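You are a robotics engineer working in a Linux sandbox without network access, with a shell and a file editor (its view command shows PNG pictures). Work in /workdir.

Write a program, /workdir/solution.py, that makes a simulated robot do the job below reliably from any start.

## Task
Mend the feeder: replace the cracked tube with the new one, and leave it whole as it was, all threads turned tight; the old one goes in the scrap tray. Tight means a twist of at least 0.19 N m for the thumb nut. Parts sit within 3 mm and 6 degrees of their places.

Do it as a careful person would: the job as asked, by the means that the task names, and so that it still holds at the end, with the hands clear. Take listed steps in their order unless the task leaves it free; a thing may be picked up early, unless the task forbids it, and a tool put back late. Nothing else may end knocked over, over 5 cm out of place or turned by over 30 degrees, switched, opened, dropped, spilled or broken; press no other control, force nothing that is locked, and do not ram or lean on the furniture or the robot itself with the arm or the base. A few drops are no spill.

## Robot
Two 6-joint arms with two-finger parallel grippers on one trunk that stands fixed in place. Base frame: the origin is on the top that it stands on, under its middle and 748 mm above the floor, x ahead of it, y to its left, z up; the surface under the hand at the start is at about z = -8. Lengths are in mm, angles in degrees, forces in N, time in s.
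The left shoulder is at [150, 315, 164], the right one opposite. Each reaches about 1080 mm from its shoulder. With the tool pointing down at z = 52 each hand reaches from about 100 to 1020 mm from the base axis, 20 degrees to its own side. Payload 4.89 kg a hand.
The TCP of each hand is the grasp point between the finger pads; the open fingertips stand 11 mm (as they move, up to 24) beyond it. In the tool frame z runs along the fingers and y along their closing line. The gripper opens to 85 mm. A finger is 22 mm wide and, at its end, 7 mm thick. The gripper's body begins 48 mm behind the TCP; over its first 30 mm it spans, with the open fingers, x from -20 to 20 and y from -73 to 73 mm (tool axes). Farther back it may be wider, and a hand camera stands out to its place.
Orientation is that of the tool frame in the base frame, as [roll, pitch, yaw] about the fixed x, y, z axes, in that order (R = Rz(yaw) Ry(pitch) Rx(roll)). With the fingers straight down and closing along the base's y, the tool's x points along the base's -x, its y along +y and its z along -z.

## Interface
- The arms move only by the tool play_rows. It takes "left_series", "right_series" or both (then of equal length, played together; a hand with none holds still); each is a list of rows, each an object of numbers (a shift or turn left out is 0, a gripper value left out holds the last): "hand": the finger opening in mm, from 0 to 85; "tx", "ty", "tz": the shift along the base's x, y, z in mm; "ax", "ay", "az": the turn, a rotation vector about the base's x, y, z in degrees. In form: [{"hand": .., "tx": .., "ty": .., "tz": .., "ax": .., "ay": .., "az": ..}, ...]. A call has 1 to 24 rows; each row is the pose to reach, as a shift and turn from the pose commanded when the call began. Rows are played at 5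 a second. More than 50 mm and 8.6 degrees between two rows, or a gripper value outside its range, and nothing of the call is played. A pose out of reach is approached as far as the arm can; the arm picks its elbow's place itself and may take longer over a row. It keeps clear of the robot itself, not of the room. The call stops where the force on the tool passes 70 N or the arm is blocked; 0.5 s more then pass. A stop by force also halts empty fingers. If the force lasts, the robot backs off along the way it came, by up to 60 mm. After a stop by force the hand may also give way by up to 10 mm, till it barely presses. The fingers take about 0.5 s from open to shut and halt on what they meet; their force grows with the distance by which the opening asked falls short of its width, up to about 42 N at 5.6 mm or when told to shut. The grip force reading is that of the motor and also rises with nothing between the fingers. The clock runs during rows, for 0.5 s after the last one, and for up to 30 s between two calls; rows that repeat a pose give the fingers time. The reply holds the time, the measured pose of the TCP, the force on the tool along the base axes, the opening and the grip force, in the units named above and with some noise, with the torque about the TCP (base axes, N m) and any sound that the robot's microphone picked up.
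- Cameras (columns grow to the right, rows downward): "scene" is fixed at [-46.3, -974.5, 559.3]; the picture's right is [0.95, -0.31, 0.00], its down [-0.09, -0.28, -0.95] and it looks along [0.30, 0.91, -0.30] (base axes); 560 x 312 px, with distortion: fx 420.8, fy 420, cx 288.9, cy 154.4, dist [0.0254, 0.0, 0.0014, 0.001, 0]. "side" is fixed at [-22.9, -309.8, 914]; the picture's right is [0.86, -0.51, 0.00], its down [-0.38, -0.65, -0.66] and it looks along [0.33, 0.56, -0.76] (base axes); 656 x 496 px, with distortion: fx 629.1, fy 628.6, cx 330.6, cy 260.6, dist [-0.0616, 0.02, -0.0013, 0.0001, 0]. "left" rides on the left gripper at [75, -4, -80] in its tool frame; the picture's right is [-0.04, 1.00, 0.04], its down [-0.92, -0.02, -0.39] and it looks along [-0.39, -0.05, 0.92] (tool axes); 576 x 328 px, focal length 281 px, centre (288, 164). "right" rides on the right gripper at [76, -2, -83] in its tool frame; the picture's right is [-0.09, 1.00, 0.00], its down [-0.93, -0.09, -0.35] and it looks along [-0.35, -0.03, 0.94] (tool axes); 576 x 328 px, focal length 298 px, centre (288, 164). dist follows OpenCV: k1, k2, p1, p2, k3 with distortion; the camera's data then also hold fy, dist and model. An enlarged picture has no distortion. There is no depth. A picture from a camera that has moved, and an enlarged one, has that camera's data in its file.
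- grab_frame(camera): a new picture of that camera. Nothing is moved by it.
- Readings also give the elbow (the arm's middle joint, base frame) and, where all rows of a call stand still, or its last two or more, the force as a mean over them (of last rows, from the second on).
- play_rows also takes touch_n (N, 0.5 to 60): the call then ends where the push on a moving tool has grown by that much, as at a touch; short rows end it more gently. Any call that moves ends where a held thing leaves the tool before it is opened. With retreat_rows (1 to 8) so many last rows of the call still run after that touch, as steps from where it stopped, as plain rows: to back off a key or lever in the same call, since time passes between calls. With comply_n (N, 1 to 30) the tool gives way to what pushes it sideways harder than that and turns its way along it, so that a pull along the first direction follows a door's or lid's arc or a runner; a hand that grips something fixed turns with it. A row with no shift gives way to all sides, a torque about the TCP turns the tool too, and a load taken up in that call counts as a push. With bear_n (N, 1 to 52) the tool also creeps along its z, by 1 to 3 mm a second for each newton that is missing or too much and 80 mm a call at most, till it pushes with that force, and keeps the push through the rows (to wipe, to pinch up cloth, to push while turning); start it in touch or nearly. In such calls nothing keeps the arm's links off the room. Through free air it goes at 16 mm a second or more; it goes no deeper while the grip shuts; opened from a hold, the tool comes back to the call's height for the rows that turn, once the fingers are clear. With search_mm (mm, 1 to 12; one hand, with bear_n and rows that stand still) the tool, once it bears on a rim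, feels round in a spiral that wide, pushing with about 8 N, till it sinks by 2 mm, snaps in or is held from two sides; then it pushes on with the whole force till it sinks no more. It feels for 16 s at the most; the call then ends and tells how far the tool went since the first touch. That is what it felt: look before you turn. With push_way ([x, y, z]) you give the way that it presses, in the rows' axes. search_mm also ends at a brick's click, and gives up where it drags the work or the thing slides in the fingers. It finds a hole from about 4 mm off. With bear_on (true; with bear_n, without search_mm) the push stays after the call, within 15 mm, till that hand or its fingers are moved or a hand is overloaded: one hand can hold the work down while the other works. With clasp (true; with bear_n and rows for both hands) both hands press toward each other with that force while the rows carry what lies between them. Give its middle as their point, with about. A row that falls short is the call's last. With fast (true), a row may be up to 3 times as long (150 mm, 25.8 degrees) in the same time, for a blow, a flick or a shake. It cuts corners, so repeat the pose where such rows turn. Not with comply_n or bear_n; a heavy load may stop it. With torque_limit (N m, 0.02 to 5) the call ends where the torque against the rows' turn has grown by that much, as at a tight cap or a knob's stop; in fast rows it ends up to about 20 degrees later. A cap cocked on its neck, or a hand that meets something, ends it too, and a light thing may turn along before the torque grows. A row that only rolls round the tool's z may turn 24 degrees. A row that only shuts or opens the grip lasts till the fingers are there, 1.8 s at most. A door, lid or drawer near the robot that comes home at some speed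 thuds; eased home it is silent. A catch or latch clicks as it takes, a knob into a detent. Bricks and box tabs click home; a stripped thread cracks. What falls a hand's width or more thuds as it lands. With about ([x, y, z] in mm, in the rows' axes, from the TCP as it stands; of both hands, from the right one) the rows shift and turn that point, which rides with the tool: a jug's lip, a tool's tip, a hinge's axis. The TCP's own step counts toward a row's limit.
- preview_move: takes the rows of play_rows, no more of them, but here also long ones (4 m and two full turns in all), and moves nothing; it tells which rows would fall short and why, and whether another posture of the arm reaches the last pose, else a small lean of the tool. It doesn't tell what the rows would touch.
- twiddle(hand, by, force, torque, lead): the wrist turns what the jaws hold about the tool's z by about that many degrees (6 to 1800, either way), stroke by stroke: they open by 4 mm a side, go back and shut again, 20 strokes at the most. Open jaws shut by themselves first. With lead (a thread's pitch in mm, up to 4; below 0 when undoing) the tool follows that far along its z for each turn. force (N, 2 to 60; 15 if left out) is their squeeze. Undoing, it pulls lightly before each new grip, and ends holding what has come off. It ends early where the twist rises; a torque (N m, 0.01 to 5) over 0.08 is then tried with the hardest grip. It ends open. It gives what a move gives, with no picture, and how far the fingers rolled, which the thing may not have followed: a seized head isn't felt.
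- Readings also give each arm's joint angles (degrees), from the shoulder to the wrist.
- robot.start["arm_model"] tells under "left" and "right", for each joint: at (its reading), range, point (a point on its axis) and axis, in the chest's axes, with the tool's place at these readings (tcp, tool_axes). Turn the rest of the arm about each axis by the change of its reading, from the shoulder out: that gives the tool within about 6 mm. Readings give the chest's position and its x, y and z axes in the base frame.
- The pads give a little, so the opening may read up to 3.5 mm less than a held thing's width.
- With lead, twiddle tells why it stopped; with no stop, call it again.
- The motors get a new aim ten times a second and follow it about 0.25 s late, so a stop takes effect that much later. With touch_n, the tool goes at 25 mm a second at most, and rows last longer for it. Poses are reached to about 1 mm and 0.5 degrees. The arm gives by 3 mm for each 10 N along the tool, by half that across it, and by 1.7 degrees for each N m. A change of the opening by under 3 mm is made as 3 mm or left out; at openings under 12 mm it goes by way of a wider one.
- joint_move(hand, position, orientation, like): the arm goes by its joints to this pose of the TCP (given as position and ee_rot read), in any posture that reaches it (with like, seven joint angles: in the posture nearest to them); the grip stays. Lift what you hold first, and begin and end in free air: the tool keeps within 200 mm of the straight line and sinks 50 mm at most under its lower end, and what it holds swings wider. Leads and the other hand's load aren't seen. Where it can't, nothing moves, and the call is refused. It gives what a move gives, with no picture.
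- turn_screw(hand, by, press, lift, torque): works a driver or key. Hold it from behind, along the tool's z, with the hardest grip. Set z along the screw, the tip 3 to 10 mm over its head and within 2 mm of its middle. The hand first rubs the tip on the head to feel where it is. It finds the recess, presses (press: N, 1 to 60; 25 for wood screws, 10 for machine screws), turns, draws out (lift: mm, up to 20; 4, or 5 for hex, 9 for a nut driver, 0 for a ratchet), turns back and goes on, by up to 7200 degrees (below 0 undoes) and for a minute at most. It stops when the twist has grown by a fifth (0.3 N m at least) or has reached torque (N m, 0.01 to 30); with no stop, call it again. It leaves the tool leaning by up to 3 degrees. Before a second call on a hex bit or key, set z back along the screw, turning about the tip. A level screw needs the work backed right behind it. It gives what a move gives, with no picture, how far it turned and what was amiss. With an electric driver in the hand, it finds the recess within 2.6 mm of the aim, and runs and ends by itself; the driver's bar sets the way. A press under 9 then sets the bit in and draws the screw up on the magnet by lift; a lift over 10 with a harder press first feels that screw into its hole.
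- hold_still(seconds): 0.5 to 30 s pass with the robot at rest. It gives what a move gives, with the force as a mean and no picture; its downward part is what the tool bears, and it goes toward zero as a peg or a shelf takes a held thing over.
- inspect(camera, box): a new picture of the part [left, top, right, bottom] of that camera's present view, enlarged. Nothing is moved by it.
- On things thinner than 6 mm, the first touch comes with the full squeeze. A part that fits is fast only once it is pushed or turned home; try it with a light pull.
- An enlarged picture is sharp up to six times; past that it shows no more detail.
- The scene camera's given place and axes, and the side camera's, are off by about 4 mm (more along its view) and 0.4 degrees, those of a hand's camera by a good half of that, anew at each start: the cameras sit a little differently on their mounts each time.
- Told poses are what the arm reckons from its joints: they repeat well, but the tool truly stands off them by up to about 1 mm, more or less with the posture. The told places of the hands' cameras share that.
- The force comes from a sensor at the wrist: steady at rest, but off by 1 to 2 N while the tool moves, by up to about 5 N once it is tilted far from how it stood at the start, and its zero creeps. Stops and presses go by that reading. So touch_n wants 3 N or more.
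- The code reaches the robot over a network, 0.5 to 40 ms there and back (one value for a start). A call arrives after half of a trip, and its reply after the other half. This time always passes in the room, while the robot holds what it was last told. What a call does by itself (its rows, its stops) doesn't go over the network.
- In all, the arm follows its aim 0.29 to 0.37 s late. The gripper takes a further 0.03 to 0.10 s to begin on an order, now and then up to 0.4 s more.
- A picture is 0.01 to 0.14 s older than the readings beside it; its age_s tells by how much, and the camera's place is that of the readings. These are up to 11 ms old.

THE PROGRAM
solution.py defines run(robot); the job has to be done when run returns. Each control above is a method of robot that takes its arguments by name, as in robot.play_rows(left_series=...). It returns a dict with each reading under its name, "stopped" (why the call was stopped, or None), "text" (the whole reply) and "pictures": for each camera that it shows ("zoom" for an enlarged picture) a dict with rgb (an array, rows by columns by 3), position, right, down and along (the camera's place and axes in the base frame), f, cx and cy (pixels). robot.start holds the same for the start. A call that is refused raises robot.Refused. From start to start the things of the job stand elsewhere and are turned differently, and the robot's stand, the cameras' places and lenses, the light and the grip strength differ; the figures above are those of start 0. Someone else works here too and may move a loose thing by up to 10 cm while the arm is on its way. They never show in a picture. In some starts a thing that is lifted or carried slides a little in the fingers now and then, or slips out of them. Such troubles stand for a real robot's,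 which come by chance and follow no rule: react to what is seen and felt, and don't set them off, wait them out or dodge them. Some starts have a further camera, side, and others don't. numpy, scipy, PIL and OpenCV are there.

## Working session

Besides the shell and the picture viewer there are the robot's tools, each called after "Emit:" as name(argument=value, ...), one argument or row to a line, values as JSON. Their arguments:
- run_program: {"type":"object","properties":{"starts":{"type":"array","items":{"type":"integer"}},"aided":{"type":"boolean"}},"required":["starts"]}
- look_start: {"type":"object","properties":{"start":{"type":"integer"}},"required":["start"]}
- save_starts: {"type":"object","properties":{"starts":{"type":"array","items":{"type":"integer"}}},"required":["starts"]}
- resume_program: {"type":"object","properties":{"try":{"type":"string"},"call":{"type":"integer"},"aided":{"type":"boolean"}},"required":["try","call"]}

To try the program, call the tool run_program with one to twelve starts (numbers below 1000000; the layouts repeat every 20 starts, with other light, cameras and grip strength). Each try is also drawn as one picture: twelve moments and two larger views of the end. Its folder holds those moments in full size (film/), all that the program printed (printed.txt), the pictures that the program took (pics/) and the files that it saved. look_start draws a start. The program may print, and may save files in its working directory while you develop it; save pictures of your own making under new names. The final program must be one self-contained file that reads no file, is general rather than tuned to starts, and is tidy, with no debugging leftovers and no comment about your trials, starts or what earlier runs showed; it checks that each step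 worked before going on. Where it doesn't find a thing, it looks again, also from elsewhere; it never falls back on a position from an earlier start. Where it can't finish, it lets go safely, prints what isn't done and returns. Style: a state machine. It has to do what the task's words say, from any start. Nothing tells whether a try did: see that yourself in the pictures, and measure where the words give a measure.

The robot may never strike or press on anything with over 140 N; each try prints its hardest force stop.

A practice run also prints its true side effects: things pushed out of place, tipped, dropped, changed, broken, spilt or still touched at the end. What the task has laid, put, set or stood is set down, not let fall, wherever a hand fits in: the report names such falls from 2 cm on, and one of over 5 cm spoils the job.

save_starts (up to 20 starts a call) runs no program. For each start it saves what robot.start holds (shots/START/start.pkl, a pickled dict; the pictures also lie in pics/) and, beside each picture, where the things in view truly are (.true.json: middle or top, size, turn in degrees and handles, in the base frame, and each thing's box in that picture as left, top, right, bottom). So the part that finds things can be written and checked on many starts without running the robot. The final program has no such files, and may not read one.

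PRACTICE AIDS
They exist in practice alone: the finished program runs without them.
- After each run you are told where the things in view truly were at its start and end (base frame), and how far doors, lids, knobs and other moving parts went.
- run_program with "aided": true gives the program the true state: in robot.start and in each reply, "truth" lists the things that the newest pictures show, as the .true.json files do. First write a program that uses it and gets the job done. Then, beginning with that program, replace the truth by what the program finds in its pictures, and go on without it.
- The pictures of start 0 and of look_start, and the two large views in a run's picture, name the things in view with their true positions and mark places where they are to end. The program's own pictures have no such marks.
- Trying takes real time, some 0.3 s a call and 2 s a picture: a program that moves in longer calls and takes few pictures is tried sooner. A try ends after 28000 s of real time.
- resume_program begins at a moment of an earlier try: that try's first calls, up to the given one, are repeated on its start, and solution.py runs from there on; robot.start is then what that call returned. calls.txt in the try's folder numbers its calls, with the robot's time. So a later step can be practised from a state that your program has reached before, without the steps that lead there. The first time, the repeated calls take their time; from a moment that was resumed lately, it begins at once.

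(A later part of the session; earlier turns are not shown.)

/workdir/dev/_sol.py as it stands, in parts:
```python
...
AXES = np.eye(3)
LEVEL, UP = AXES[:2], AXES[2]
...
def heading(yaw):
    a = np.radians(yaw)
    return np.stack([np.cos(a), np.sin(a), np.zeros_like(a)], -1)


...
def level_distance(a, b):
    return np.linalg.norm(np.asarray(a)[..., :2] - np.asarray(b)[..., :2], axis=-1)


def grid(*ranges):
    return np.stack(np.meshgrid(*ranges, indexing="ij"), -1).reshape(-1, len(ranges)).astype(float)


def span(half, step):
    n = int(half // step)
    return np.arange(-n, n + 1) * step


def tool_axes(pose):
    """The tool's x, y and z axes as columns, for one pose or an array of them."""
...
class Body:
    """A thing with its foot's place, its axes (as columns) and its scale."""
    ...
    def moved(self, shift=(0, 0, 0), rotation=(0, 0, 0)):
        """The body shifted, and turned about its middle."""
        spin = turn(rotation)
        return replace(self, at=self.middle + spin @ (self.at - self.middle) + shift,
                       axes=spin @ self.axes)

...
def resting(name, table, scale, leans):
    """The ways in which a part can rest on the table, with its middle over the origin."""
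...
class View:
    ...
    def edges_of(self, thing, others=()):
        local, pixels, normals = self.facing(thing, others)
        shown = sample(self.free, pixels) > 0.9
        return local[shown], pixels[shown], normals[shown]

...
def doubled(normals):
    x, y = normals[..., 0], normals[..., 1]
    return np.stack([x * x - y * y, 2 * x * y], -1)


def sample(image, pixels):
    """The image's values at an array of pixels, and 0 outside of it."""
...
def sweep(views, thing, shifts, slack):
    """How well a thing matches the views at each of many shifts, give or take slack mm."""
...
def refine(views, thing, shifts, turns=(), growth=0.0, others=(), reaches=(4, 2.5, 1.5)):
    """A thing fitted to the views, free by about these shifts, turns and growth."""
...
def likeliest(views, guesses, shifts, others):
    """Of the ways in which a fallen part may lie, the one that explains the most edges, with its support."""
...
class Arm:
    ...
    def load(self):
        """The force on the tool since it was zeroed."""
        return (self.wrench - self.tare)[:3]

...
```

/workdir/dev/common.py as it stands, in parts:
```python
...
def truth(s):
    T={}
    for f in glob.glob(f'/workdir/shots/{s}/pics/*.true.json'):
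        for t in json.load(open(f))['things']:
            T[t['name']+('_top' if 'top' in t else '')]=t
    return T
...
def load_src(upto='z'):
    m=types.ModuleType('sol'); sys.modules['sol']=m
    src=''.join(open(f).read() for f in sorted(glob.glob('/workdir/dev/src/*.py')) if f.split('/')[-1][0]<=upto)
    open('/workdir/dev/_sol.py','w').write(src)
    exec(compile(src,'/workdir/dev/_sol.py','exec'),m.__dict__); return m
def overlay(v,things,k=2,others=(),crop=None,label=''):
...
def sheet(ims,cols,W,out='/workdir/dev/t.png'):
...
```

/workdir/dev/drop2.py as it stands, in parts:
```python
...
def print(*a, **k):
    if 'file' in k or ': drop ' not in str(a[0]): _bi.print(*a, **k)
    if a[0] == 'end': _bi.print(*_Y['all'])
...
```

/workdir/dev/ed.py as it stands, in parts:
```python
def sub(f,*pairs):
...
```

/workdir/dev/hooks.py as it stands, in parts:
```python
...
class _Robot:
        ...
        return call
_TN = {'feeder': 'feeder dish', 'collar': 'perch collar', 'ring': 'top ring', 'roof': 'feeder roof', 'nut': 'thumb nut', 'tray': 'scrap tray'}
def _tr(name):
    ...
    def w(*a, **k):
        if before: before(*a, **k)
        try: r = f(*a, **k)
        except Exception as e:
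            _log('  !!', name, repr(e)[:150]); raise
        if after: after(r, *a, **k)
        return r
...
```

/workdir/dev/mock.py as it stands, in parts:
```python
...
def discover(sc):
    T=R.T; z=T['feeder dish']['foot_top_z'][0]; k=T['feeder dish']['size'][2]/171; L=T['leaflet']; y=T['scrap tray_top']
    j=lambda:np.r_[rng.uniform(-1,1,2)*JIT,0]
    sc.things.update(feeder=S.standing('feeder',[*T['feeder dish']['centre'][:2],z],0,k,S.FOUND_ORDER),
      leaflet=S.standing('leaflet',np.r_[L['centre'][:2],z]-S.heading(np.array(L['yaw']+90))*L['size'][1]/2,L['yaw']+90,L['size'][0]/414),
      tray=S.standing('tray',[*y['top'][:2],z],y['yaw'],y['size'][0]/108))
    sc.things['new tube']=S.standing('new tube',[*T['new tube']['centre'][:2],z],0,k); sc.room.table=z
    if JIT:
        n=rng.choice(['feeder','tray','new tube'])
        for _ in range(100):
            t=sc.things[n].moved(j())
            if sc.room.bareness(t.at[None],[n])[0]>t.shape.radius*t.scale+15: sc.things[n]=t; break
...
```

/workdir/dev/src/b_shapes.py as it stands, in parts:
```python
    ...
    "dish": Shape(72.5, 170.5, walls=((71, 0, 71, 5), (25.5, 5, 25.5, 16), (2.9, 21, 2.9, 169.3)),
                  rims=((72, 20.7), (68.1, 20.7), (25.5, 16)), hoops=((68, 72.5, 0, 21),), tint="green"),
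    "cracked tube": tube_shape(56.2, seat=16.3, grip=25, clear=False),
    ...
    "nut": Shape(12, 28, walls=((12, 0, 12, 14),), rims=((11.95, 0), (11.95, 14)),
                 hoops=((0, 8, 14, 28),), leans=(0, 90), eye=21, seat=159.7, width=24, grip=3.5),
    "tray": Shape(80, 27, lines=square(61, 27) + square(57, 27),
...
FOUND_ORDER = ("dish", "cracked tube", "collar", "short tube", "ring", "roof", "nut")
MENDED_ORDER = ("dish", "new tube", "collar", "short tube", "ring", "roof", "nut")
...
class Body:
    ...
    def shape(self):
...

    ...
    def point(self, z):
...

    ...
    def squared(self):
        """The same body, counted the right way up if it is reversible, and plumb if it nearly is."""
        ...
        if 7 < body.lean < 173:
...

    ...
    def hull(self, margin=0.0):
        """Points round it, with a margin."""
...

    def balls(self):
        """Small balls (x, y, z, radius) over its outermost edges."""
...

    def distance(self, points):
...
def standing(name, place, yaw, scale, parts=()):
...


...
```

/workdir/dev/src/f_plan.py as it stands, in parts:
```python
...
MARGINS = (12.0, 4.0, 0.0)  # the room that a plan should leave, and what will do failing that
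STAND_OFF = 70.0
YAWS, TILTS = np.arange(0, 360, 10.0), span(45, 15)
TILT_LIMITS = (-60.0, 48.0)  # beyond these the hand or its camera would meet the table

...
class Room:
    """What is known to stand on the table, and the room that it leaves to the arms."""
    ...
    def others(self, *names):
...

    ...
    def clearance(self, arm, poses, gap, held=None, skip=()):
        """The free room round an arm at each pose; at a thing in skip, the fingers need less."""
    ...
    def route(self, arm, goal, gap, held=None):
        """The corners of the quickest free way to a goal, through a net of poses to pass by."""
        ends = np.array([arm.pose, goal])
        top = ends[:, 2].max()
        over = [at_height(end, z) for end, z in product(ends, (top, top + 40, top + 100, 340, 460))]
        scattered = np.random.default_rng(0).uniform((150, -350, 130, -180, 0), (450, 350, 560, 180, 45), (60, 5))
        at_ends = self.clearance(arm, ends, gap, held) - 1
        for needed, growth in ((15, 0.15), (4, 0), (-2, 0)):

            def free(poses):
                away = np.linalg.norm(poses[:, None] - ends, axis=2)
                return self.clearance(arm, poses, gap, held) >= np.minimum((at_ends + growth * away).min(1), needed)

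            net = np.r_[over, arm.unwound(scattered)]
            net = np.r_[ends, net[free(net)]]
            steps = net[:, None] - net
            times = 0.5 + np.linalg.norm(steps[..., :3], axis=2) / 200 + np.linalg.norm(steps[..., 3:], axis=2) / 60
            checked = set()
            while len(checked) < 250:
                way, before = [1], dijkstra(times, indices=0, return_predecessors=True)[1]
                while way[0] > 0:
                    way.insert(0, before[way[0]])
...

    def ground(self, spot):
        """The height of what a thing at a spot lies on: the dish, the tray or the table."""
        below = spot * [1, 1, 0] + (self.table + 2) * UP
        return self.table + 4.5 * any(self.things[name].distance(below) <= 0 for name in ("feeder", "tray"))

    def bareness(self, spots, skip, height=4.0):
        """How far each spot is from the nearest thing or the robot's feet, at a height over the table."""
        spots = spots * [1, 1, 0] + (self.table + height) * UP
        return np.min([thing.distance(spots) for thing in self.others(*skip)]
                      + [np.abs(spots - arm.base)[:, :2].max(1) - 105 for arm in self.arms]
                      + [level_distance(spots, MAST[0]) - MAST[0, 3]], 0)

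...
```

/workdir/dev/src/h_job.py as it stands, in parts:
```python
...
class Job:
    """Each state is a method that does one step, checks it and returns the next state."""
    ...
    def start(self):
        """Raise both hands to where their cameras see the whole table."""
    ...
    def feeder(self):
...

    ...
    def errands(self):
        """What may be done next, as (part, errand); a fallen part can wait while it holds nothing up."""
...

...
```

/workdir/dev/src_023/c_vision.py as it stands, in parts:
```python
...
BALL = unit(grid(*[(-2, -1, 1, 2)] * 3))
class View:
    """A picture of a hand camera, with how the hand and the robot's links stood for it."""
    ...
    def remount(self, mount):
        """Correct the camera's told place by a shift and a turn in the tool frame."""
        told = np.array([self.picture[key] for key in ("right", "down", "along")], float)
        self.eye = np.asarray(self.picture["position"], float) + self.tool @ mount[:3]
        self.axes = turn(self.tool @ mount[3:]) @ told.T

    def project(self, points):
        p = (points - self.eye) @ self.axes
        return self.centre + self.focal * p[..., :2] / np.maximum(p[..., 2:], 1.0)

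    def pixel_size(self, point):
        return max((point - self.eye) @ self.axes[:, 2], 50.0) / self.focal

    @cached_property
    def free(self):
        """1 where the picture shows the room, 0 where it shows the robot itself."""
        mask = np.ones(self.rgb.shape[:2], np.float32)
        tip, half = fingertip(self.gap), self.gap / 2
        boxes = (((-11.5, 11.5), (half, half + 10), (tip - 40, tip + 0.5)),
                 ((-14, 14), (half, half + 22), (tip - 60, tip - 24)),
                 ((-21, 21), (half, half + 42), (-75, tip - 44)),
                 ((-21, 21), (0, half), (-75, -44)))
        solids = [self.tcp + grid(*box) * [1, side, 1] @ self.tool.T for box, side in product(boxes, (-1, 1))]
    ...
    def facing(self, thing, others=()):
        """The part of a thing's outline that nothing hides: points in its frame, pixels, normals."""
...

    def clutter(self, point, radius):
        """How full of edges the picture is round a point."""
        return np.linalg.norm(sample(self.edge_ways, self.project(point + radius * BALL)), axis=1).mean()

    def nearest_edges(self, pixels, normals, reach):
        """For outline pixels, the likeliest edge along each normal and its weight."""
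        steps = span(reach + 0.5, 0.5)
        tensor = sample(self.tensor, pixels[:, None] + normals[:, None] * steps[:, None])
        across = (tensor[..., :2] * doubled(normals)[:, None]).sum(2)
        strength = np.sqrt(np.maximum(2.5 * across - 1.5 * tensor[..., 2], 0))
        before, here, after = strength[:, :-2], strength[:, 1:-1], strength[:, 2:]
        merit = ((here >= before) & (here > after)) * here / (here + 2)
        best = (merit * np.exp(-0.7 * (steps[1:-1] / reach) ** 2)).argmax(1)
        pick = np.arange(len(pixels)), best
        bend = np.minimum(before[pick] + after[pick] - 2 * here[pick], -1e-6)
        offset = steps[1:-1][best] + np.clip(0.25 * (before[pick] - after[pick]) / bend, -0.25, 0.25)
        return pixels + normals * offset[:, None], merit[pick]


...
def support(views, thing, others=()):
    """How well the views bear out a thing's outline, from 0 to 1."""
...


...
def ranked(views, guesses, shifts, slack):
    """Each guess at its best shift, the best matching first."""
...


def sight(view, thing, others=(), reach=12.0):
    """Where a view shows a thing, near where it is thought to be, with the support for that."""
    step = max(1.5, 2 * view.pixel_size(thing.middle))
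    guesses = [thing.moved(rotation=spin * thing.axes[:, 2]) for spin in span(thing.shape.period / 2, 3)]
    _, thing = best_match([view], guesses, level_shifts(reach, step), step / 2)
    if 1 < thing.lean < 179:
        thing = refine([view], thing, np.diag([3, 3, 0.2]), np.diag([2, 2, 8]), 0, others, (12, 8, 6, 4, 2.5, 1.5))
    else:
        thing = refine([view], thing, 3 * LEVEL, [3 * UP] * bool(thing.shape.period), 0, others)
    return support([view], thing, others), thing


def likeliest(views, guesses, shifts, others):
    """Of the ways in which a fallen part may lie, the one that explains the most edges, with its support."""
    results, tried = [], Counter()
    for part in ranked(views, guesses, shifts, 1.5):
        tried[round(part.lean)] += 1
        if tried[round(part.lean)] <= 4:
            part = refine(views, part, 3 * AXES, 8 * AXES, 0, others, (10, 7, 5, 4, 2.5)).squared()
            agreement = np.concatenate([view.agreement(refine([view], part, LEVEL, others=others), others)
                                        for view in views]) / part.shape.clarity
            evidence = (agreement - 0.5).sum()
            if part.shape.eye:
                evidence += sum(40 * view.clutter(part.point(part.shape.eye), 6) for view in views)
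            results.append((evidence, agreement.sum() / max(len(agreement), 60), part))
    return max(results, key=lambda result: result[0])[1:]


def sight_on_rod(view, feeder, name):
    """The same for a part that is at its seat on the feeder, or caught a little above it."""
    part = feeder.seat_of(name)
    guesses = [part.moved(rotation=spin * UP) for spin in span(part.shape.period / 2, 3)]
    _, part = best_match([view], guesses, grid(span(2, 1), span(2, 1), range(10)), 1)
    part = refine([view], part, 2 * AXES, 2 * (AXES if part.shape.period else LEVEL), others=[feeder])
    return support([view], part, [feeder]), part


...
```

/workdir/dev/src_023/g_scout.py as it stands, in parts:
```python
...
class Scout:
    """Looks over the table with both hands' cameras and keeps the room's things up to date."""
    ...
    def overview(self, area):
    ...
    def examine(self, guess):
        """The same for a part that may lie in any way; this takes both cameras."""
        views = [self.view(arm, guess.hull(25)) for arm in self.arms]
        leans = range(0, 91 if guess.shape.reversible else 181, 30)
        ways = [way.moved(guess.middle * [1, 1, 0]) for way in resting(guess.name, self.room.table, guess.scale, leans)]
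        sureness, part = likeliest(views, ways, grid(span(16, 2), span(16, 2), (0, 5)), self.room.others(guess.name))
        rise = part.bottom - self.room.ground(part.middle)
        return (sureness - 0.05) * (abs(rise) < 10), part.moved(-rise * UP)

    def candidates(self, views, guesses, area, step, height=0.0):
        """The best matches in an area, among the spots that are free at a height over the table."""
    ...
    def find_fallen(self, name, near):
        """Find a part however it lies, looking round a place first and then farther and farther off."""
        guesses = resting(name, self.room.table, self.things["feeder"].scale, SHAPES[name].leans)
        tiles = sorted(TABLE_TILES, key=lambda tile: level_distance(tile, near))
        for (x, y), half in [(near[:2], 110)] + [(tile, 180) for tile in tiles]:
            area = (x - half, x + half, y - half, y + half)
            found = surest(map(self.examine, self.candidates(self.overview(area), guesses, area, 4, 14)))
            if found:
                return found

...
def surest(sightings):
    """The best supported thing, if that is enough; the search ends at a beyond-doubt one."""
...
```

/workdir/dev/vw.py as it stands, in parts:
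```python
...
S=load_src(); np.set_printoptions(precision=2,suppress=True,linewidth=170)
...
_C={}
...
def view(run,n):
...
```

```bash
cd /workdir/dev; cat > nx.py <<'E'
# refit all nut exams of run 024 -> nx.pkl
from vw import *
import vw,re,os,time
out=[]; t0=time.time()
for run in sorted(os.listdir('../runs')):
    if run[:3]!='024' or int(run[-1])%2!=int(sys.argv[1]): continue
    seen=set()
    for l in open(f'../runs/{run}/log.txt'):
        m=re.match(r'\s+exam v(\d+) ([\d.]+) nut mid \[(.*?)\] lean ([\d.]+)',l)
        if not m: continue
        n=int(m[1]); mid=np.array(m[3].split(),float); vs=[view(run,n-1),view(run,n)]
        tr=next((v.truth['nut'] for v in vs if 'nut' in v.truth),None)
        true=bool(tr) and S.level_distance(mid,tr['centre'])<22
        key=(tuple(np.round(mid[:2]/20)),round(vs[0].eye[1]/30))
        if key in seen or not true and float(m[2])<0.42: continue
        seen.add(key); f=vs[0].things['feeder']; oth=[t for k,t in vs[0].things.items() if k!='nut']
        ways=[w.moved(mid*[1,1,0]) for w in S.resting('nut',f.at[2],f.scale,range(0,181,30))]
        s,p=S.likeliest(vs,ways,S.grid(S.span(16,2),S.span(16,2),(0,5)),oth)
        out.append(dict(run=run,n=n,mid=mid,tr=tr,true=true,s=s,p=(p.name,p.at,p.axes,p.scale),logged=float(m[2])))
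    vw._C.clear()
pickle.dump(out,open(f'nx{sys.argv[1]}.pkl','wb')); print(len(out),sum(o['true'] for o in out),time.time()-t0)
E
export OMP_NUM_THREADS=1 OPENBLAS_NUM_THREADS=1; python nx.py 0 & sleep 1; python nx.py 1; wait
cat > ny.py <<'E'
from vw import *
O=sorted(pickle.load(open('nx0.pkl','rb'))+pickle.load(open('nx1.pkl','rb')),key=lambda o:o['run'])
def crisp(v,p,oth,far=4):
    _,px,nr=v.edges_of(p,oth); st=np.array([-far,-1,0,1,far]); T=S.sample(v.tensor,px[:,None]+nr[:,None]*st[:,None])
    a=np.maximum((T[...,:2]*S.doubled(nr)[:,None]).sum(2),0); c=a[:,1:4].max(1)
    return c/(c+1+2*(a[:,0]+a[:,4]))
R=[]
for o in O:
    vs=[view(o['run'],o['n']-1),view(o['run'],o['n'])]; p=S.Body(*o['p']); oth=[t for k,t in vs[0].things.items() if k!='nut']
    c=np.concatenate([crisp(v,S.refine([v],p,S.LEVEL,others=oth),oth) for v in vs]); R.append((o['true'],o['s'],c.sum()/max(len(c),60)))
R=np.array(R); np.set_printoptions(precision=2,linewidth=200)
for k in (1,2): print('true',np.sort(R[R[:,0]>0,k])); print('false',np.sort(R[R[:,0]==0,k])[-25:])
E
python ny.py
```

```text
45 23 48.06904888153076
48 19 52.7565860748291
true [0.47 0.58 0.67 0.67 0.68 0.71 0.72 0.74 0.75 0.75 0.77 0.78 0.79 0.79 0.79 0.8  0.8  0.81 0.82 0.84 0.85 0.85 0.86 0.86 0.86 0.86 0.87 0.88 0.88 0.89 0.9  0.91 0.91 0.91 0.92 0.92 0.93 0.94 0.94
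 0.96 0.96 0.97]
false [0.53 0.53 0.54 0.56 0.56 0.56 0.56 0.56 0.57 0.57 0.58 0.58 0.6  0.61 0.62 0.68 0.69 0.76 0.76 0.79 0.84 0.85 0.86 0.88 0.89]
true [0.42 0.51 0.59 0.6  0.6  0.62 0.66 0.66 0.67 0.68 0.69 0.69 0.73 0.73 0.74 0.75 0.75 0.75 0.75 0.76 0.76 0.76 0.76 0.76 0.77 0.78 0.78 0.78 0.79 0.79 0.79 0.79 0.81 0.82 0.82 0.83 0.84 0.84 0.85
 0.86 0.87 0.89]
false [0.35 0.4  0.41 0.41 0.41 0.42 0.42 0.43 0.44 0.47 0.48 0.48 0.49 0.52 0.54 0.56 0.59 0.63 0.66 0.71 0.74 0.78 0.81 0.85 0.9 ]
```

```bash
cd /workdir/dev; cat >> ny.py <<'E'
ims=[]
for o,r in zip(O,R):
    if (not o['true'] and r[2]>0.5) or (o['true'] and r[2]<0.6):
        for k in (1,0):
            v=view(o['run'],o['n']-k); p=S.Body(*o['p']); ims.append(overlay(v,[p],1,crop=40,label=f"{o['run'][-1]}/{o['n']} {o['true']} {r[1]:.2f} {r[2]:.2f} l{p.lean:.0f}"))
sheet(ims,8,185)
E
python ny.py >/dev/null
```

```text
(no output)
```

View /workdir/dev/t.png

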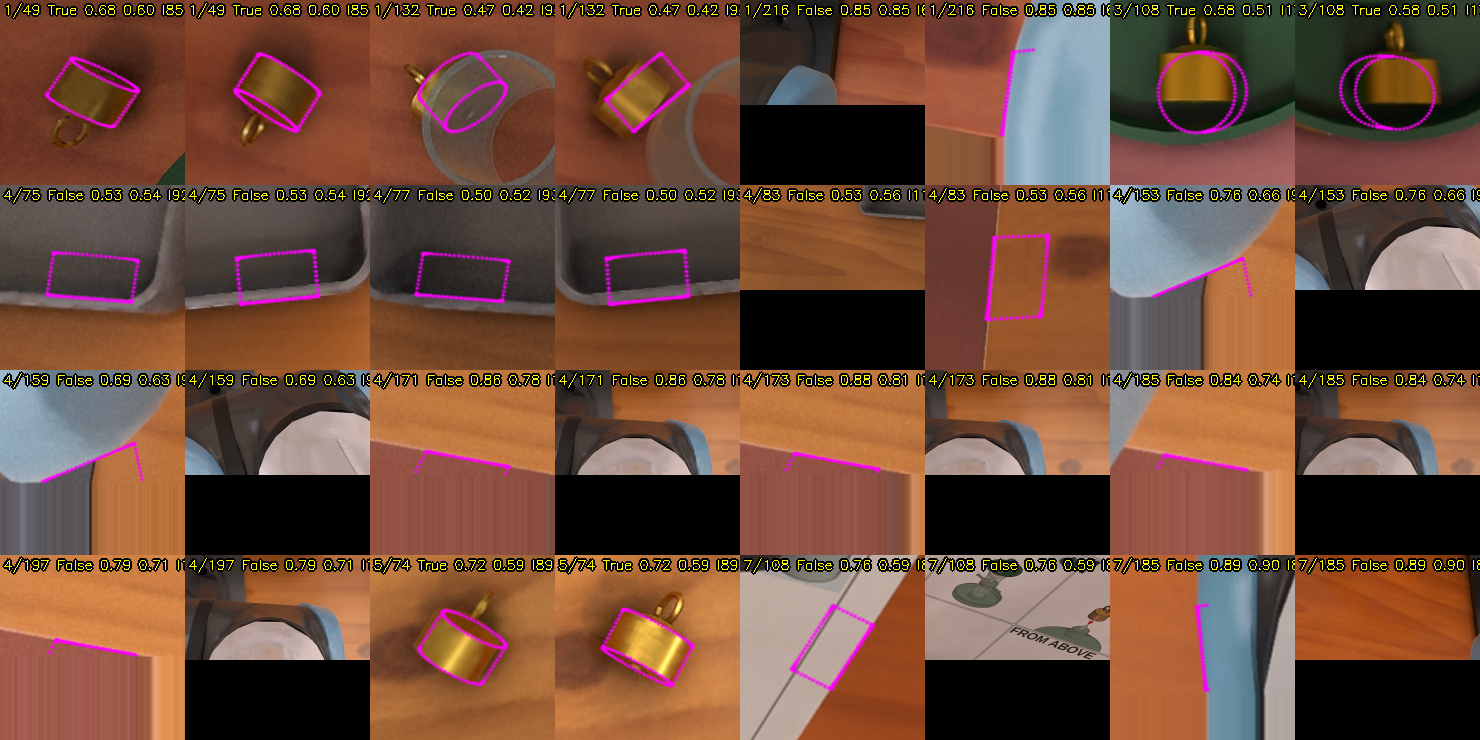

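```bash
cd /workdir/dev; cat > /tmp/e.py <<'E'
import sys; sys.path.insert(0,'/workdir/dev')
from ed import sub
sub('src/c_vision.py','''    @cached_property
    def tensor(self):''','''    def without(self, things):
        """This view with the edges of these things, and all of the leaflet's print, left out."""
        for thing in things:
            pixels = np.round(self.facing(thing)[1]).astype(np.int32)
            for pixel in pixels.tolist():
                cv2.circle(self.free, pixel, round(3.5 / self.pixel_size(thing.middle)), 0, -1)
            if thing.name == "leaflet":
                cv2.fillConvexPoly(self.free, cv2.convexHull(pixels), 0)
        return self

    @cached_property
    def tensor(self):''',
('''    def clutter(self''','''    def nearest_edges'''),'''    def clutter(self, point, radius):
        """How full of edges the picture is round a point."""
        pixels = self.project(point + radius * BALL * np.linspace(0.4, 1, 3)[:, None, None])
        return (np.sqrt(sample(self.tensor, pixels)[..., 2]) * sample(self.free, pixels)).mean()

''',
('''def likeliest''','''def sight_on_rod'''),'''def eye_to_eye(views, part):
    """A part or the same turned end for end, whichever has its eye upward or where the views show it."""
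    flipped = part.moved(rotation=180 * part.axes[:, 0])
    flipped = replace(flipped, at=part.point(part.shape.rims[-1][1]))
    ways = [way for way in (part, flipped) if way.lean < 125] if part.shape.eye else [part]
    return max(ways, key=lambda way: sum(view.clutter(way.point(way.shape.eye + 1), 6) for view in views))


def likeliest(views, guesses, shifts, others):
    """Of the ways in which a fallen part may lie, the one that explains the most edges, with its support."""
    results, tried = [], Counter()
    for part in ranked(views, guesses, shifts, 1.5):
        tried[round(part.lean)] += 1
        if tried[round(part.lean)] <= 4:
            part = refine(views, part, 3 * AXES, 8 * AXES, 0, others, (10, 7, 5, 4, 2.5)).squared()
            agreement = np.concatenate([view.agreement(refine([view], part, LEVEL, others=others), others)
                                        for view in views]) / part.shape.clarity
            one_outline = max(len(view.facing(part)[0]) for view in views)
            results.append(((agreement - 0.5).sum(), agreement.sum() / max(len(agreement), one_outline), part))
    _, sureness, part = max(results, key=lambda result: result[0])
    return sureness, eye_to_eye(views, part)


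''','''(12, 8, 6, 4, 2.5, 1.5))
    else:''','''(12, 8, 6, 4, 2.5, 1.5))
        thing = eye_to_eye([view], thing)
    else:''')
sub('src/g_scout.py','''        views = [self.view(arm, guess.hull(25)) for arm in self.arms]
        leans = range(0, 91 if guess.shape.reversible else 181, 30)
''','''        others = self.room.others(guess.name)
        views = [self.view(arm, guess.hull(25)).without(others) for arm in self.arms]
        leans = range(0, max(guess.shape.leans) + 15, 30)
''','''(0, 5)), self.room.others(guess.name))''','''(0, 5, 10)), others)''',
'''            found = surest(map(self.examine, self.candidates(self.overview(area), guesses, area, 4, 14)))
''','''            views = [view.without(self.room.others(name)) for view in self.overview(area)]
            found = surest(map(self.examine, self.candidates(views, guesses, area, 4, 20)))
''')
sub('src/b_shapes.py','hoops=((68, 72.5, 0, 21),), tint="green")','hoops=((0, 68, 0, 10), (68, 72.5, 0, 21)),\n                  tint="green")')
sub('src/f_plan.py',('''    def ground(self''','''    def bareness'''),'''    def ground(self, spots):
        """The height of what a thing at each spot lies on: the dish's floor, the tray's or the table."""
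        below = spots * [1, 1, 0] + (self.table + 2) * UP
        return self.table + sum(floor * (self.things[name].distance(below) <= 0) for name, floor in FLOORS.items())

''','''STAND_OFF = 70.0
''','''STAND_OFF = 70.0
FLOORS = {"feeder": 10.5, "tray": 4.0}
''',('''        for needed, growth in''','''            net = np.r_[over'''),'''        for needed in (15, 4, -2) if at_ends[1] > -8 else ():

            def free(poses):
                away = np.linalg.norm(poses[:, None] - ends, axis=2)
                return self.clearance(arm, poses, gap, held) >= np.minimum((at_ends + 0.15 * away).min(1), needed)

''')
E
python /tmp/e.py; cat > nz.py <<'E'
# replay examine on recorded views
from vw import *
import vw,time
O=pickle.load(open(f'nx{sys.argv[1]}.pkl','rb')); R=[]
class Rb: pass
def scout(vs):
    room=S.Room([0,1]); room.things.update(vs[0].things); room.table=room.things['feeder'].at[2]; sc=S.Scout(room); sc.view=lambda arm,p=None:vs[arm]; return sc
for o in O:
    vs=[view(o['run'],o['n']-1),view(o['run'],o['n'])]; sc=scout(vs)
    s,p=sc.examine(S.standing('nut',o['mid'],0,sc.things['feeder'].scale))
    if o['true']:
        e=p.middle-o['tr']['centre']
        if s<0.68 or np.abs(e).max()>4.5 or abs(p.lean-o['tr']['tilt'])>8: print('T',o['run'][-1],o['n'],round(s,2),e,round(p.lean),o['tr']['tilt'])
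    else: R.append(s)
print(np.sort(R)[-8:])
E
export OMP_NUM_THREADS=1 OPENBLAS_NUM_THREADS=1; python nz.py 0 & sleep 1; python nz.py 1; wait
```

```text
T 2 57 0.87 [-3.87 -9.72  9.45] 53 127
T 6 31 0.81 [ -0.15 -13.8    9.6 ] 53 127
T 6 41 0.85 [ -2.37 -12.57   9.63] 52 127
T 6 103 0.66 [ 0.53 -0.18 -0.33] 91 90
T 6 153 0.85 [-0.29 -1.97  3.19] 16 0
T 6 172 0.79 [ -1.64 -12.99   9.6 ] 53 127
T 6 188 0.48 [ -3.52 -14.22   6.1 ] 23 87
[0.48 0.48 0.48 0.51 0.52 0.52 0.52 0.53]
T 1 49 0.63 [ 0.11 -0.34  0.78] 85 86
T 1 84 0.63 [-0.33  0.36 -0.2 ] 90 87
T 1 108 0.8 [ 0.24 -0.84  1.29] 8 0
T 1 132 0.46 [ 0.01 -1.03  0.67] 93 90
T 3 108 0.58 [-15.58   3.11   0.65] 90 90
T 3 132 0.58 [-6.82  2.12  6.57] 32 87
T 5 58 0.62 [-1.34 -1.74  0.23] 90 90
T 5 74 0.67 [-0.32 -0.97  0.43] 89 90
[0.48 0.51 0.51 0.52 0.54 0.56 0.63 0.65]
```

```bash
cd /workdir/dev; cat > /tmp/e.py <<'E'
import sys; sys.path.insert(0,'/workdir/dev')
from ed import sub
sub('src/c_vision.py','way.lean < 125','way.lean < 145')
sub('src/b_shapes.py','leans=(0, 90), eye=21','leans=(0, 90, 127), eye=21')
sub('nz.py','''    else: R.append(s)
''','''    else: R.append(s)
    if (s<0.64 or np.abs(e).max()>4.5) if o['true'] else s>0.55:
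        for v in vs: v.rgb=v.rgb*(0.6+0.4*v.free[...,None]); IM.append(overlay(v,[p],1,crop=45,label=f"{o['run'][-1]}/{o['n']} {o['true']} {s:.2f} l{p.lean:.0f}"))
''',"R=[]","R=[]; IM=[]","O=pickle.load(open(f'nx{sys.argv[1]}.pkl','rb'))","O=pickle.load(open('nx0.pkl','rb'))+pickle.load(open('nx1.pkl','rb'))","print(np.sort(R)[-8:])","print(np.sort(R)[-8:]); sheet(IM,8,170)")
E
python /tmp/e.py; python nz.py
```

```text
T 6 103 0.66 [ 0.53 -0.18 -0.33] 91 90
T 6 153 0.85 [-0.29 -1.97  3.19] 16 0
T 6 188 0.48 [ -3.52 -14.22   6.1 ] 23 87
T 1 49 0.63 [ 0.11 -0.34  0.78] 85 86
T 1 84 0.63 [-0.33  0.36 -0.2 ] 90 87
T 1 108 0.8 [ 0.24 -0.84  1.29] 8 0
T 1 132 0.46 [ 0.01 -1.03  0.67] 93 90
T 3 108 0.58 [-15.58   3.11   0.65] 90 90
T 3 132 0.58 [-6.82  2.12  6.57] 32 87
T 5 58 0.62 [-1.34 -1.74  0.23] 90 90
T 5 74 0.67 [-0.32 -0.97  0.43] 89 90
[0.52 0.52 0.52 0.53 0.54 0.56 0.63 0.65]
```

View /workdir/dev/t.png

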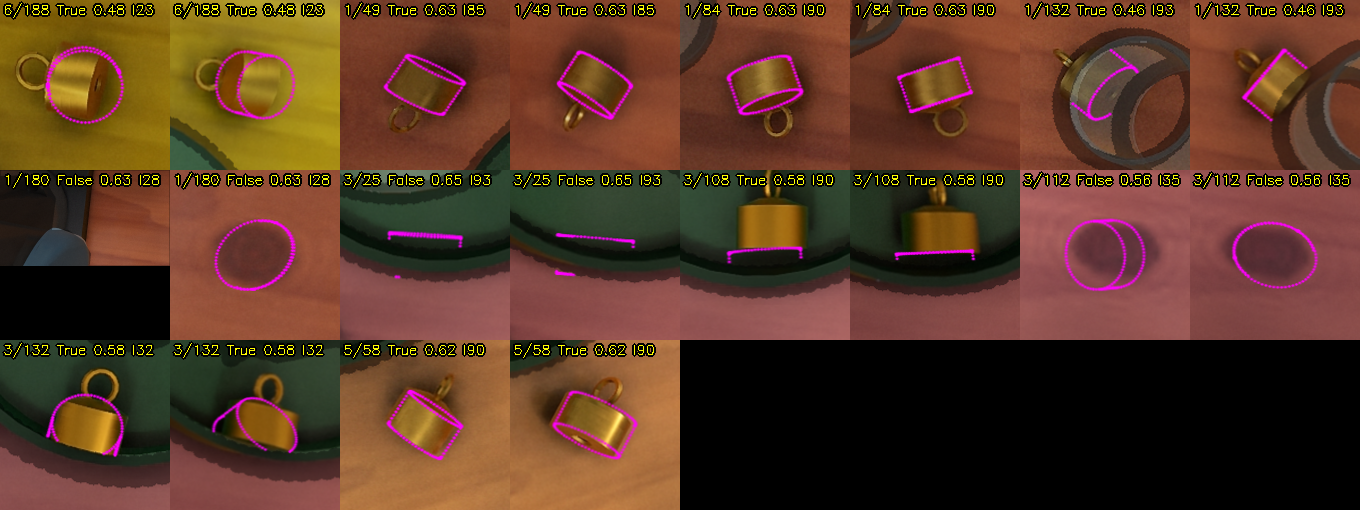

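```bash
cd /workdir/dev; cat > /tmp/c.py <<'E'
import sys; sys.path.insert(0,'/workdir/dev')
from vw import *
O=pickle.load(open('nx0.pkl','rb'))+pickle.load(open('nx1.pkl','rb')); R=[]
for o in O:
    vs=[view(o['run'],o['n']-1),view(o['run'],o['n'])]; oth=[t for k,t in vs[0].things.items() if k!='nut']; vs=[v.without(oth) for v in vs]
    p=S.eye_to_eye(vs,S.Body(*o['p'])); c=[]
    for v in vs:
        px=v.project(p.point(22)+6*S.BALL*np.linspace(.4,1,3)[:,None,None]); T=(S.sample(v.tensor,px)*S.sample(v.free,px)[...,None]).mean((0,1))
        c.append((v.clutter(p.point(22),6),np.sqrt(T[2]-np.hypot(*T[:2]))))
    R.append((o['true'],*np.max(c,0)))
R=np.array(R); np.set_printoptions(precision=1,linewidth=250)
for k in (1,2): print('true',np.sort(R[R[:,0]>0,k])); print('false',np.sort(R[R[:,0]==0,k]))
E
python /tmp/c.py
```

```text
true [ 3.2  3.7  3.8  3.8  3.9  4.2  4.4  4.5  4.6  4.7  4.7  5.   5.4  5.5  5.8  5.9  6.   6.   6.1  6.3  6.3  6.4  6.7  6.9  7.   7.   7.   7.2  7.3  7.3  7.7  8.   8.   8.1  8.3  8.9  9.4  9.4  9.6 12.8 13.4 14.1]
false [0.5 0.5 0.5 0.5 0.5 0.5 0.5 0.6 0.6 0.6 0.6 0.6 0.6 0.6 0.6 0.6 0.7 0.7 0.7 0.8 0.8 0.8 0.8 0.8 0.8 0.8 0.8 0.8 0.9 0.9 0.9 0.9 0.9 1.  1.  1.  1.  1.  1.1 1.1 1.2 1.2 1.3 1.3 1.3 1.4 1.4 1.4 2.1 2.5 3.9]
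true [ 1.1  3.   3.2  3.3  3.5  3.5  3.6  3.7  3.7  3.8  3.9  4.   4.1  4.1  4.2  4.4  4.4  4.7  4.8  4.9  5.   5.1  5.1  5.6  5.7  5.9  5.9  6.3  6.4  6.5  6.5  6.6  6.8  7.4  7.4  7.5  8.8  9.   9.5  9.8  9.9 11.9]
false [0.3 0.4 0.4 0.4 0.4 0.4 0.4 0.5 0.5 0.5 0.5 0.5 0.5 0.5 0.5 0.5 0.5 0.5 0.5 0.5 0.6 0.6 0.6 0.6 0.6 0.6 0.6 0.6 0.7 0.7 0.7 0.7 0.7 0.7 0.7 0.7 0.8 0.8 0.8 0.8 0.8 0.8 0.8 0.8 0.8 0.9 0.9 1.1 1.1 1.3 3.2]
```

```bash
cd /workdir/dev; grep -n -A28 "^def eye_to_eye" src/c_vision.py; grep -n -A4 "def bottom" src/b_shapes.py; grep -n -A3 '"nut": Shape' src/b_shapes.py; grep -n -A22 "def errands" src/h_job.py
```

```text
234:def eye_to_eye(views, part):
235-    """A part or the same turned end for end, whichever has its eye upward or where the views show it."""
236-    flipped = part.moved(rotation=180 * part.axes[:, 0])
237-    flipped = replace(flipped, at=part.point(part.shape.rims[-1][1]))
238-    ways = [way for way in (part, flipped) if way.lean < 145] if part.shape.eye else [part]
239-    return max(ways, key=lambda way: sum(view.clutter(way.point(way.shape.eye + 1), 6) for view in views))
240-
241-
242-def likeliest(views, guesses, shifts, others):
243-    """Of the ways in which a fallen part may lie, the one that explains the most edges, with its support."""
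244-    results, tried = [], Counter()
245-    for part in ranked(views, guesses, shifts, 1.5):
246-        tried[round(part.lean)] += 1
247-        if tried[round(part.lean)] <= 4:
248-            part = refine(views, part, 3 * AXES, 8 * AXES, 0, others, (10, 7, 5, 4, 2.5)).squared()
249-            agreement = np.concatenate([view.agreement(refine([view], part, LEVEL, others=others), others)
250-                                        for view in views]) / part.shape.clarity
251-            one_outline = max(len(view.facing(part)[0]) for view in views)
252-            results.append(((agreement - 0.5).sum(), agreement.sum() / max(len(agreement), one_outline), part))
253-    _, sureness, part = max(results, key=lambda result: result[0])
254-    return sureness, eye_to_eye(views, part)
255-
256-
257-def sight_on_rod(view, feeder, name):
258-    """The same for a part that is at its seat on the feeder, or caught a little above it."""
259-    part = feeder.seat_of(name)
260-    guesses = [part.moved(rotation=spin * UP) for spin in span(part.shape.period / 2, 3)]
261-    _, part = best_match([view], guesses, grid(span(2, 1), span(2, 1), range(10)), 1)
262-    part = refine([view], part, 2 * AXES, 2 * (AXES if part.shape.period else LEVEL), others=[feeder])
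115:    def bottom(self):
116-        """The height of its lowest point."""
117-        return min(self.point(z)[2] - r * self.scale * np.sin(np.radians(self.lean)) for r, z in self.shape.rims)
118-
119-    def point(self, z):
64:    "nut": Shape(12, 28, walls=((12, 0, 12, 14),), rims=((11.95, 0), (11.95, 14)),
65-                 hoops=((0, 8, 14, 28),), leans=(0, 90, 127), eye=21, seat=159.7, width=24, grip=3.5),
66-    "tray": Shape(80, 27, lines=square(61, 27) + square(57, 27),
67-                  hoops=((0, 66, 0, 4), (50, 66, 0, 32)), tint="dark", clarity=0.85, period=90),
348:    def errands(self):
349-        """What may be done next, as (part, errand); a fallen part can wait while it holds nothing up."""
350-        fallen = [part for part in self.room.others("feeder", "leaflet", "tray", "cracked tube")
351-                  if part.lean > 1 or part.at[2] > self.room.table + 2]
352-        name, errand = self.next_step()
353-        held_up = any(part.name == name or self.on_rod(part) for part in fallen)
354-        return [(part.name, self.put_aside) for part in fallen] + [(name, errand)] * (not held_up)
355-
356-    def next_step(self):
357-        parts = self.feeder.parts
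358-        if "cracked tube" in parts[:-1]:
359-            return parts[-1], self.put_aside
360-        if not self.scrapped:
361-            return "cracked tube", self.scrap
362-        if parts != MENDED_ORDER:
363-            return MENDED_ORDER[len(parts)], self.mount
364-        return "nut", None if self.tight else self.screw
365-
366-    def make_plan(self):
367-        """Plan the errand and employ an arm for it; tells whether there is room."""
368-        grips = grip_poses(self.part, any_tilt=self.errand != self.mount and not self.on_rod(self.part))
369-        goals = self.goals()
370-        for margin, arm in product(MARGINS, sorted(self.arms, key=lambda arm: arm is not self.arm)):
```

```bash
cd /workdir/dev; cat > /tmp/e.py <<'E'
import sys; sys.path.insert(0,'/workdir/dev')
from ed import sub
sub('src/c_vision.py',('''def eye_to_eye''','''def sight_on_rod'''),'''def eye_sign(views, part):
    """Above 0 if the views show an eye where the part has one, below 0 if they show none there."""
    eye = part.shape.eye
    return max(view.clutter(part.point(eye), 6) for view in views) - 2.3 if eye else 0.0


def right_way_round(views, part):
    """A part with an eye has the same outline end for end; tell the two apart by the eye."""
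    flipped = replace(part.moved(rotation=180 * part.axes[:, 0]), at=part.point(part.shape.rims[-1][1]))
    ways = [way for way in (part, flipped) if way.lean < 145] if part.shape.eye else [part]
    return max(ways, key=lambda way: eye_sign(views, way))


def likeliest(views, guesses, shifts, others):
    """Of the ways in which a fallen part may lie, the one that explains the most edges, with its support."""
    results, tried = [], Counter()
    for part in ranked(views, guesses, shifts, 1.5):
        tried[round(part.lean)] += 1
        if tried[round(part.lean)] <= 4:
            part = refine(views, part, 3 * AXES, 8 * AXES, 0, others, (10, 7, 5, 4, 2.5))
            part = right_way_round(views, part).squared()
            agreement = np.concatenate([view.agreement(refine([view], part, LEVEL, others=others), others)
                                        for view in views]) / part.shape.clarity
            agreement += 0.12 * np.clip(eye_sign(views, part), -1, 1)
            one_outline = max(len(view.facing(part)[0]) for view in views)
            results.append(((agreement - 0.5).sum(), agreement.sum() / max(len(agreement), one_outline), part))
    return max(results, key=lambda result: result[0])[1:]


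''','eye_to_eye([view], thing)','right_way_round([view], thing)')
sub('src/b_shapes.py','eye=21,','eye=22,')
sub('src/h_job.py',('''    def errands(self):''','''    def make_plan'''),'''    def errands(self):
        """What may be done next, as (part, errand). Taking the feeder apart makes room for a fallen part."""
        parts = self.feeder.parts
        fallen = [part for part in self.room.others("feeder", "leaflet", "tray", "cracked tube")
                  if part.lean > 1 or part.at[2] > self.room.table + 2]
        for part in fallen:
            yield part.name, self.put_aside
        if any(map(self.on_rod, fallen)):
            return
        if len(parts) > 2 and (fallen or "cracked tube" in parts):
            yield parts[-1], self.put_aside
        elif not self.scrapped:
            yield "cracked tube", self.scrap
        elif parts == MENDED_ORDER:
            yield "nut", None if self.tight else self.screw
        elif not fallen:
            yield MENDED_ORDER[len(parts)], self.mount

''')
E
python /tmp/e.py; python nz.py
cat > /tmp/v.py <<'E'
import sys; sys.path.insert(0,'/workdir/dev')
from common import *
S=load_src(); rng=np.random.default_rng(0); out=[]
class Rb: pass
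for s in range(20):
    R=Rb(); R.start=start(s); j=S.Job(R); T=truth(s); z=T['feeder dish']['foot_top_z'][0]; k=T['feeder dish']['size'][2]/171
    f=S.standing('feeder',[*T['feeder dish']['centre'][:2],z],T['feeder dish']['yaw'],k,S.FOUND_ORDER[:-1]); V=[]
    for sh in S.VIEW_SHIFTS:
        for a in j.arms:
            p=a.lookout+sh; ax=S.tool_axes(p); told={q:ax@x for q,x in a.camera.items()}; told['position']=p[:3]+ax@a.camera_place
            L=np.concatenate([S.MAST]+[e.balls(e.lookout+sh) for e in j.arms]); L=L[np.linalg.norm(L[:,:3]-p[:3],axis=1)>160]
            V.append(S.View({**a.lens,**told},p[:3],ax,85,np.zeros(6),L))
    for r0,r1 in ((40,54),(86,130),(130,250)):
        for _ in range(20):
            p=S.resting('nut',z+10*(r0<60),k,[90])[rng.integers(18)].moved(f.at*[1,1,0]+k*rng.uniform(r0,r1)*S.heading(np.array(rng.uniform(0,360))))
            if p.at[0]<70: continue
            fr=np.array([len(v.edges_of(p,[f])[0])/len(v.facing(p)[0]) for v in V]).reshape(-1,2).sum(1); out.append((r0,fr[0]>.8,fr.max()>.8))
out=np.array(out)
for r in (40,86,130): print(r,out[out[:,0]==r].mean(0))
E
python /tmp/v.py
```

```text
T 6 153 0.97 [-0.29 -1.97  3.19] 16 0
T 6 172 0.91 [ -1.64 -13.     9.6 ] 53 127
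T 6 188 0.6 [ -3.52 -14.22   6.1 ] 23 87
T 1 108 0.92 [ 0.24 -0.84  1.29] 8 0
T 1 132 0.58 [ 0.01 -1.03  0.67] 93 90
T 3 108 0.6 [ 3.47 -0.67 -2.99] 135 90
T 3 132 0.7 [-6.82  2.12  6.57] 32 87
[0.4  0.41 0.42 0.42 0.51 0.51 0.53 0.53]
40 [40.      0.7475  0.9575]
86 [86.  1.  1.]
130 [130.           0.99726027   0.99726027]
```

```bash
cd /workdir/dev; cat > /tmp/d.py <<'E'
import sys; sys.path.insert(0,'/workdir/dev')
from vw import *
O=pickle.load(open('nx0.pkl','rb'))+pickle.load(open('nx1.pkl','rb')); np.set_printoptions(precision=0); IM=[]
for o in O:
    if (o['run'][-1],o['n']) not in (('6',188),('3',108),('3',132)): continue
    vs=[view(o['run'],o['n']-1),view(o['run'],o['n'])]; oth=[t for k,t in vs[0].things.items() if k!='nut']; vs=[v.without(oth) for v in vs]; f=vs[0].things['feeder']; c=np.array(o['tr']['centre'])
    print(o['run'],o['n'],o['mid']-c,o['tr']['yaw'],[round(v.pixel_size(c),2) for v in vs])
    ways=[w.moved(o['mid']*[1,1,0]) for w in S.resting('nut',f.at[2],f.scale,[90])]
    G=S.ranked(vs,ways,S.grid(S.span(16,2),S.span(16,2),(0,5,10)),1.5)[:6]
    t=S.resting('nut',0,f.scale,[90])[0].moved(rotation=o['tr']['yaw']*S.UP); t=t.moved(c-t.middle)
    for g in G+[t,t.moved(rotation=180*S.UP)]:
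        p=S.right_way_round(vs,S.refine(vs,g,3*S.AXES,8*S.AXES,0,oth,(10,7,5,4,2.5)))
        a=np.concatenate([v.agreement(S.refine([v],p,S.LEVEL,others=oth),oth) for v in vs])
        print('  ',g.middle-c,round(g.yaw),np.round(S.sweep(vs,g,np.zeros((1,3)),1.5)[0],2),'->',p.middle-c,round(p.yaw),round(p.lean),len(a),round(a.mean(),2))
    IM+=[overlay(v,[p],1,crop=45) for v in vs]
sheet(IM,6,220)
E
python /tmp/d.py
```

```text
024_start6 188 [ 1. -1.  0.] -11.0 [np.float64(0.41), np.float64(0.45)]
   [ 3. -5. 10.] 80 0.3 -> [ 3. -4. 11.] 82 90 228 0.42
   [-13.  -3.  10.] -100 0.29 -> [ 3. -4. 12.] -96 89 227 0.42
   [ 3. -9. 10.] 60 0.28 -> [-10.  -2.   7.] 62 93 229 0.37
   [-11.  -1.  10.] -120 0.27 -> [-11.  -2.  10.] -118 93 234 0.38
   [-1. -1. -0.] 180 0.26 -> [ 1. -1. -1.] 171 87 225 0.74
   [ -1. -17.  -0.] 0 0.26 -> [ 1. -1. -1.] -9 87 224 0.76
   [0. 0. 0.] -11 0.0 -> [ 1. -1. -1.] -9 93 224 0.28
   [0. 0. 0.] 169 0.22 -> [ 1. -1. -1.] 171 87 225 0.74
024_start3 108 [-17.  14.  -5.] 91.0 [np.float64(0.38), np.float64(0.39)]
   [-15.  24. -10.] 80 0.45 -> [-14.  22.  -9.] 87 86 127 0.42
   [-17.   4.  -5.] 100 0.43 -> [-16.   3.  -2.] 95 90 121 0.72
   [-31.  -0. -10.] -80 0.42 -> [-16.   2.  -8.] -85 91 104 0.67
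   [-29.  26. -10.] -100 0.44 -> [-14.  23.  -9.] -93 86 131 0.46
   [-13.  30. -10.] 60 0.32 -> [-25.  35. -13.] 65 90 122 0.4
   [-13.   8.   0.] 180 0.29 -> [-12.   6.  -2.] 180 84 164 0.42
   [0. 0. 0.] 91 0.41 -> [-0.  0. -0.] 91 88 258 0.78
   [0. 0. 0.] -89 0.17 -> [ 0. -1. -6.] -90 93 234 0.43
024_start3 132 [-1.  1. -6.] 78.0 [np.float64(0.38), np.float64(0.39)]
   [-13.  -3.  -0.] -20 0.32 -> [-12.  -4.  -1.] -11 98 151 0.43
   [-9. 11. -0.] 160 0.31 -> [-9. 10.  2.] 160 82 141 0.47
   [-11.  -5.  -0.] 0 0.3 -> [-11.  -5.  -1.] 2 94 146 0.47
   [-11.   9.  -0.] 180 0.3 -> [-11.  -5.  -1.] -178 94 146 0.48
   [-15.   3.  -0.] -100 0.28 -> [-1.  1.  1.] -103 91 154 0.76
   [-1.  1. -0.] 80 0.29 -> [-1.  1.  1.] 77 91 154 0.76
   [0. 0. 0.] 78 0.26 -> [-1.  1.  1.] 77 91 154 0.76
   [0. 0. 0.] -102 0.14 -> [-1.  0.  4.] -103 91 257 0.32
```

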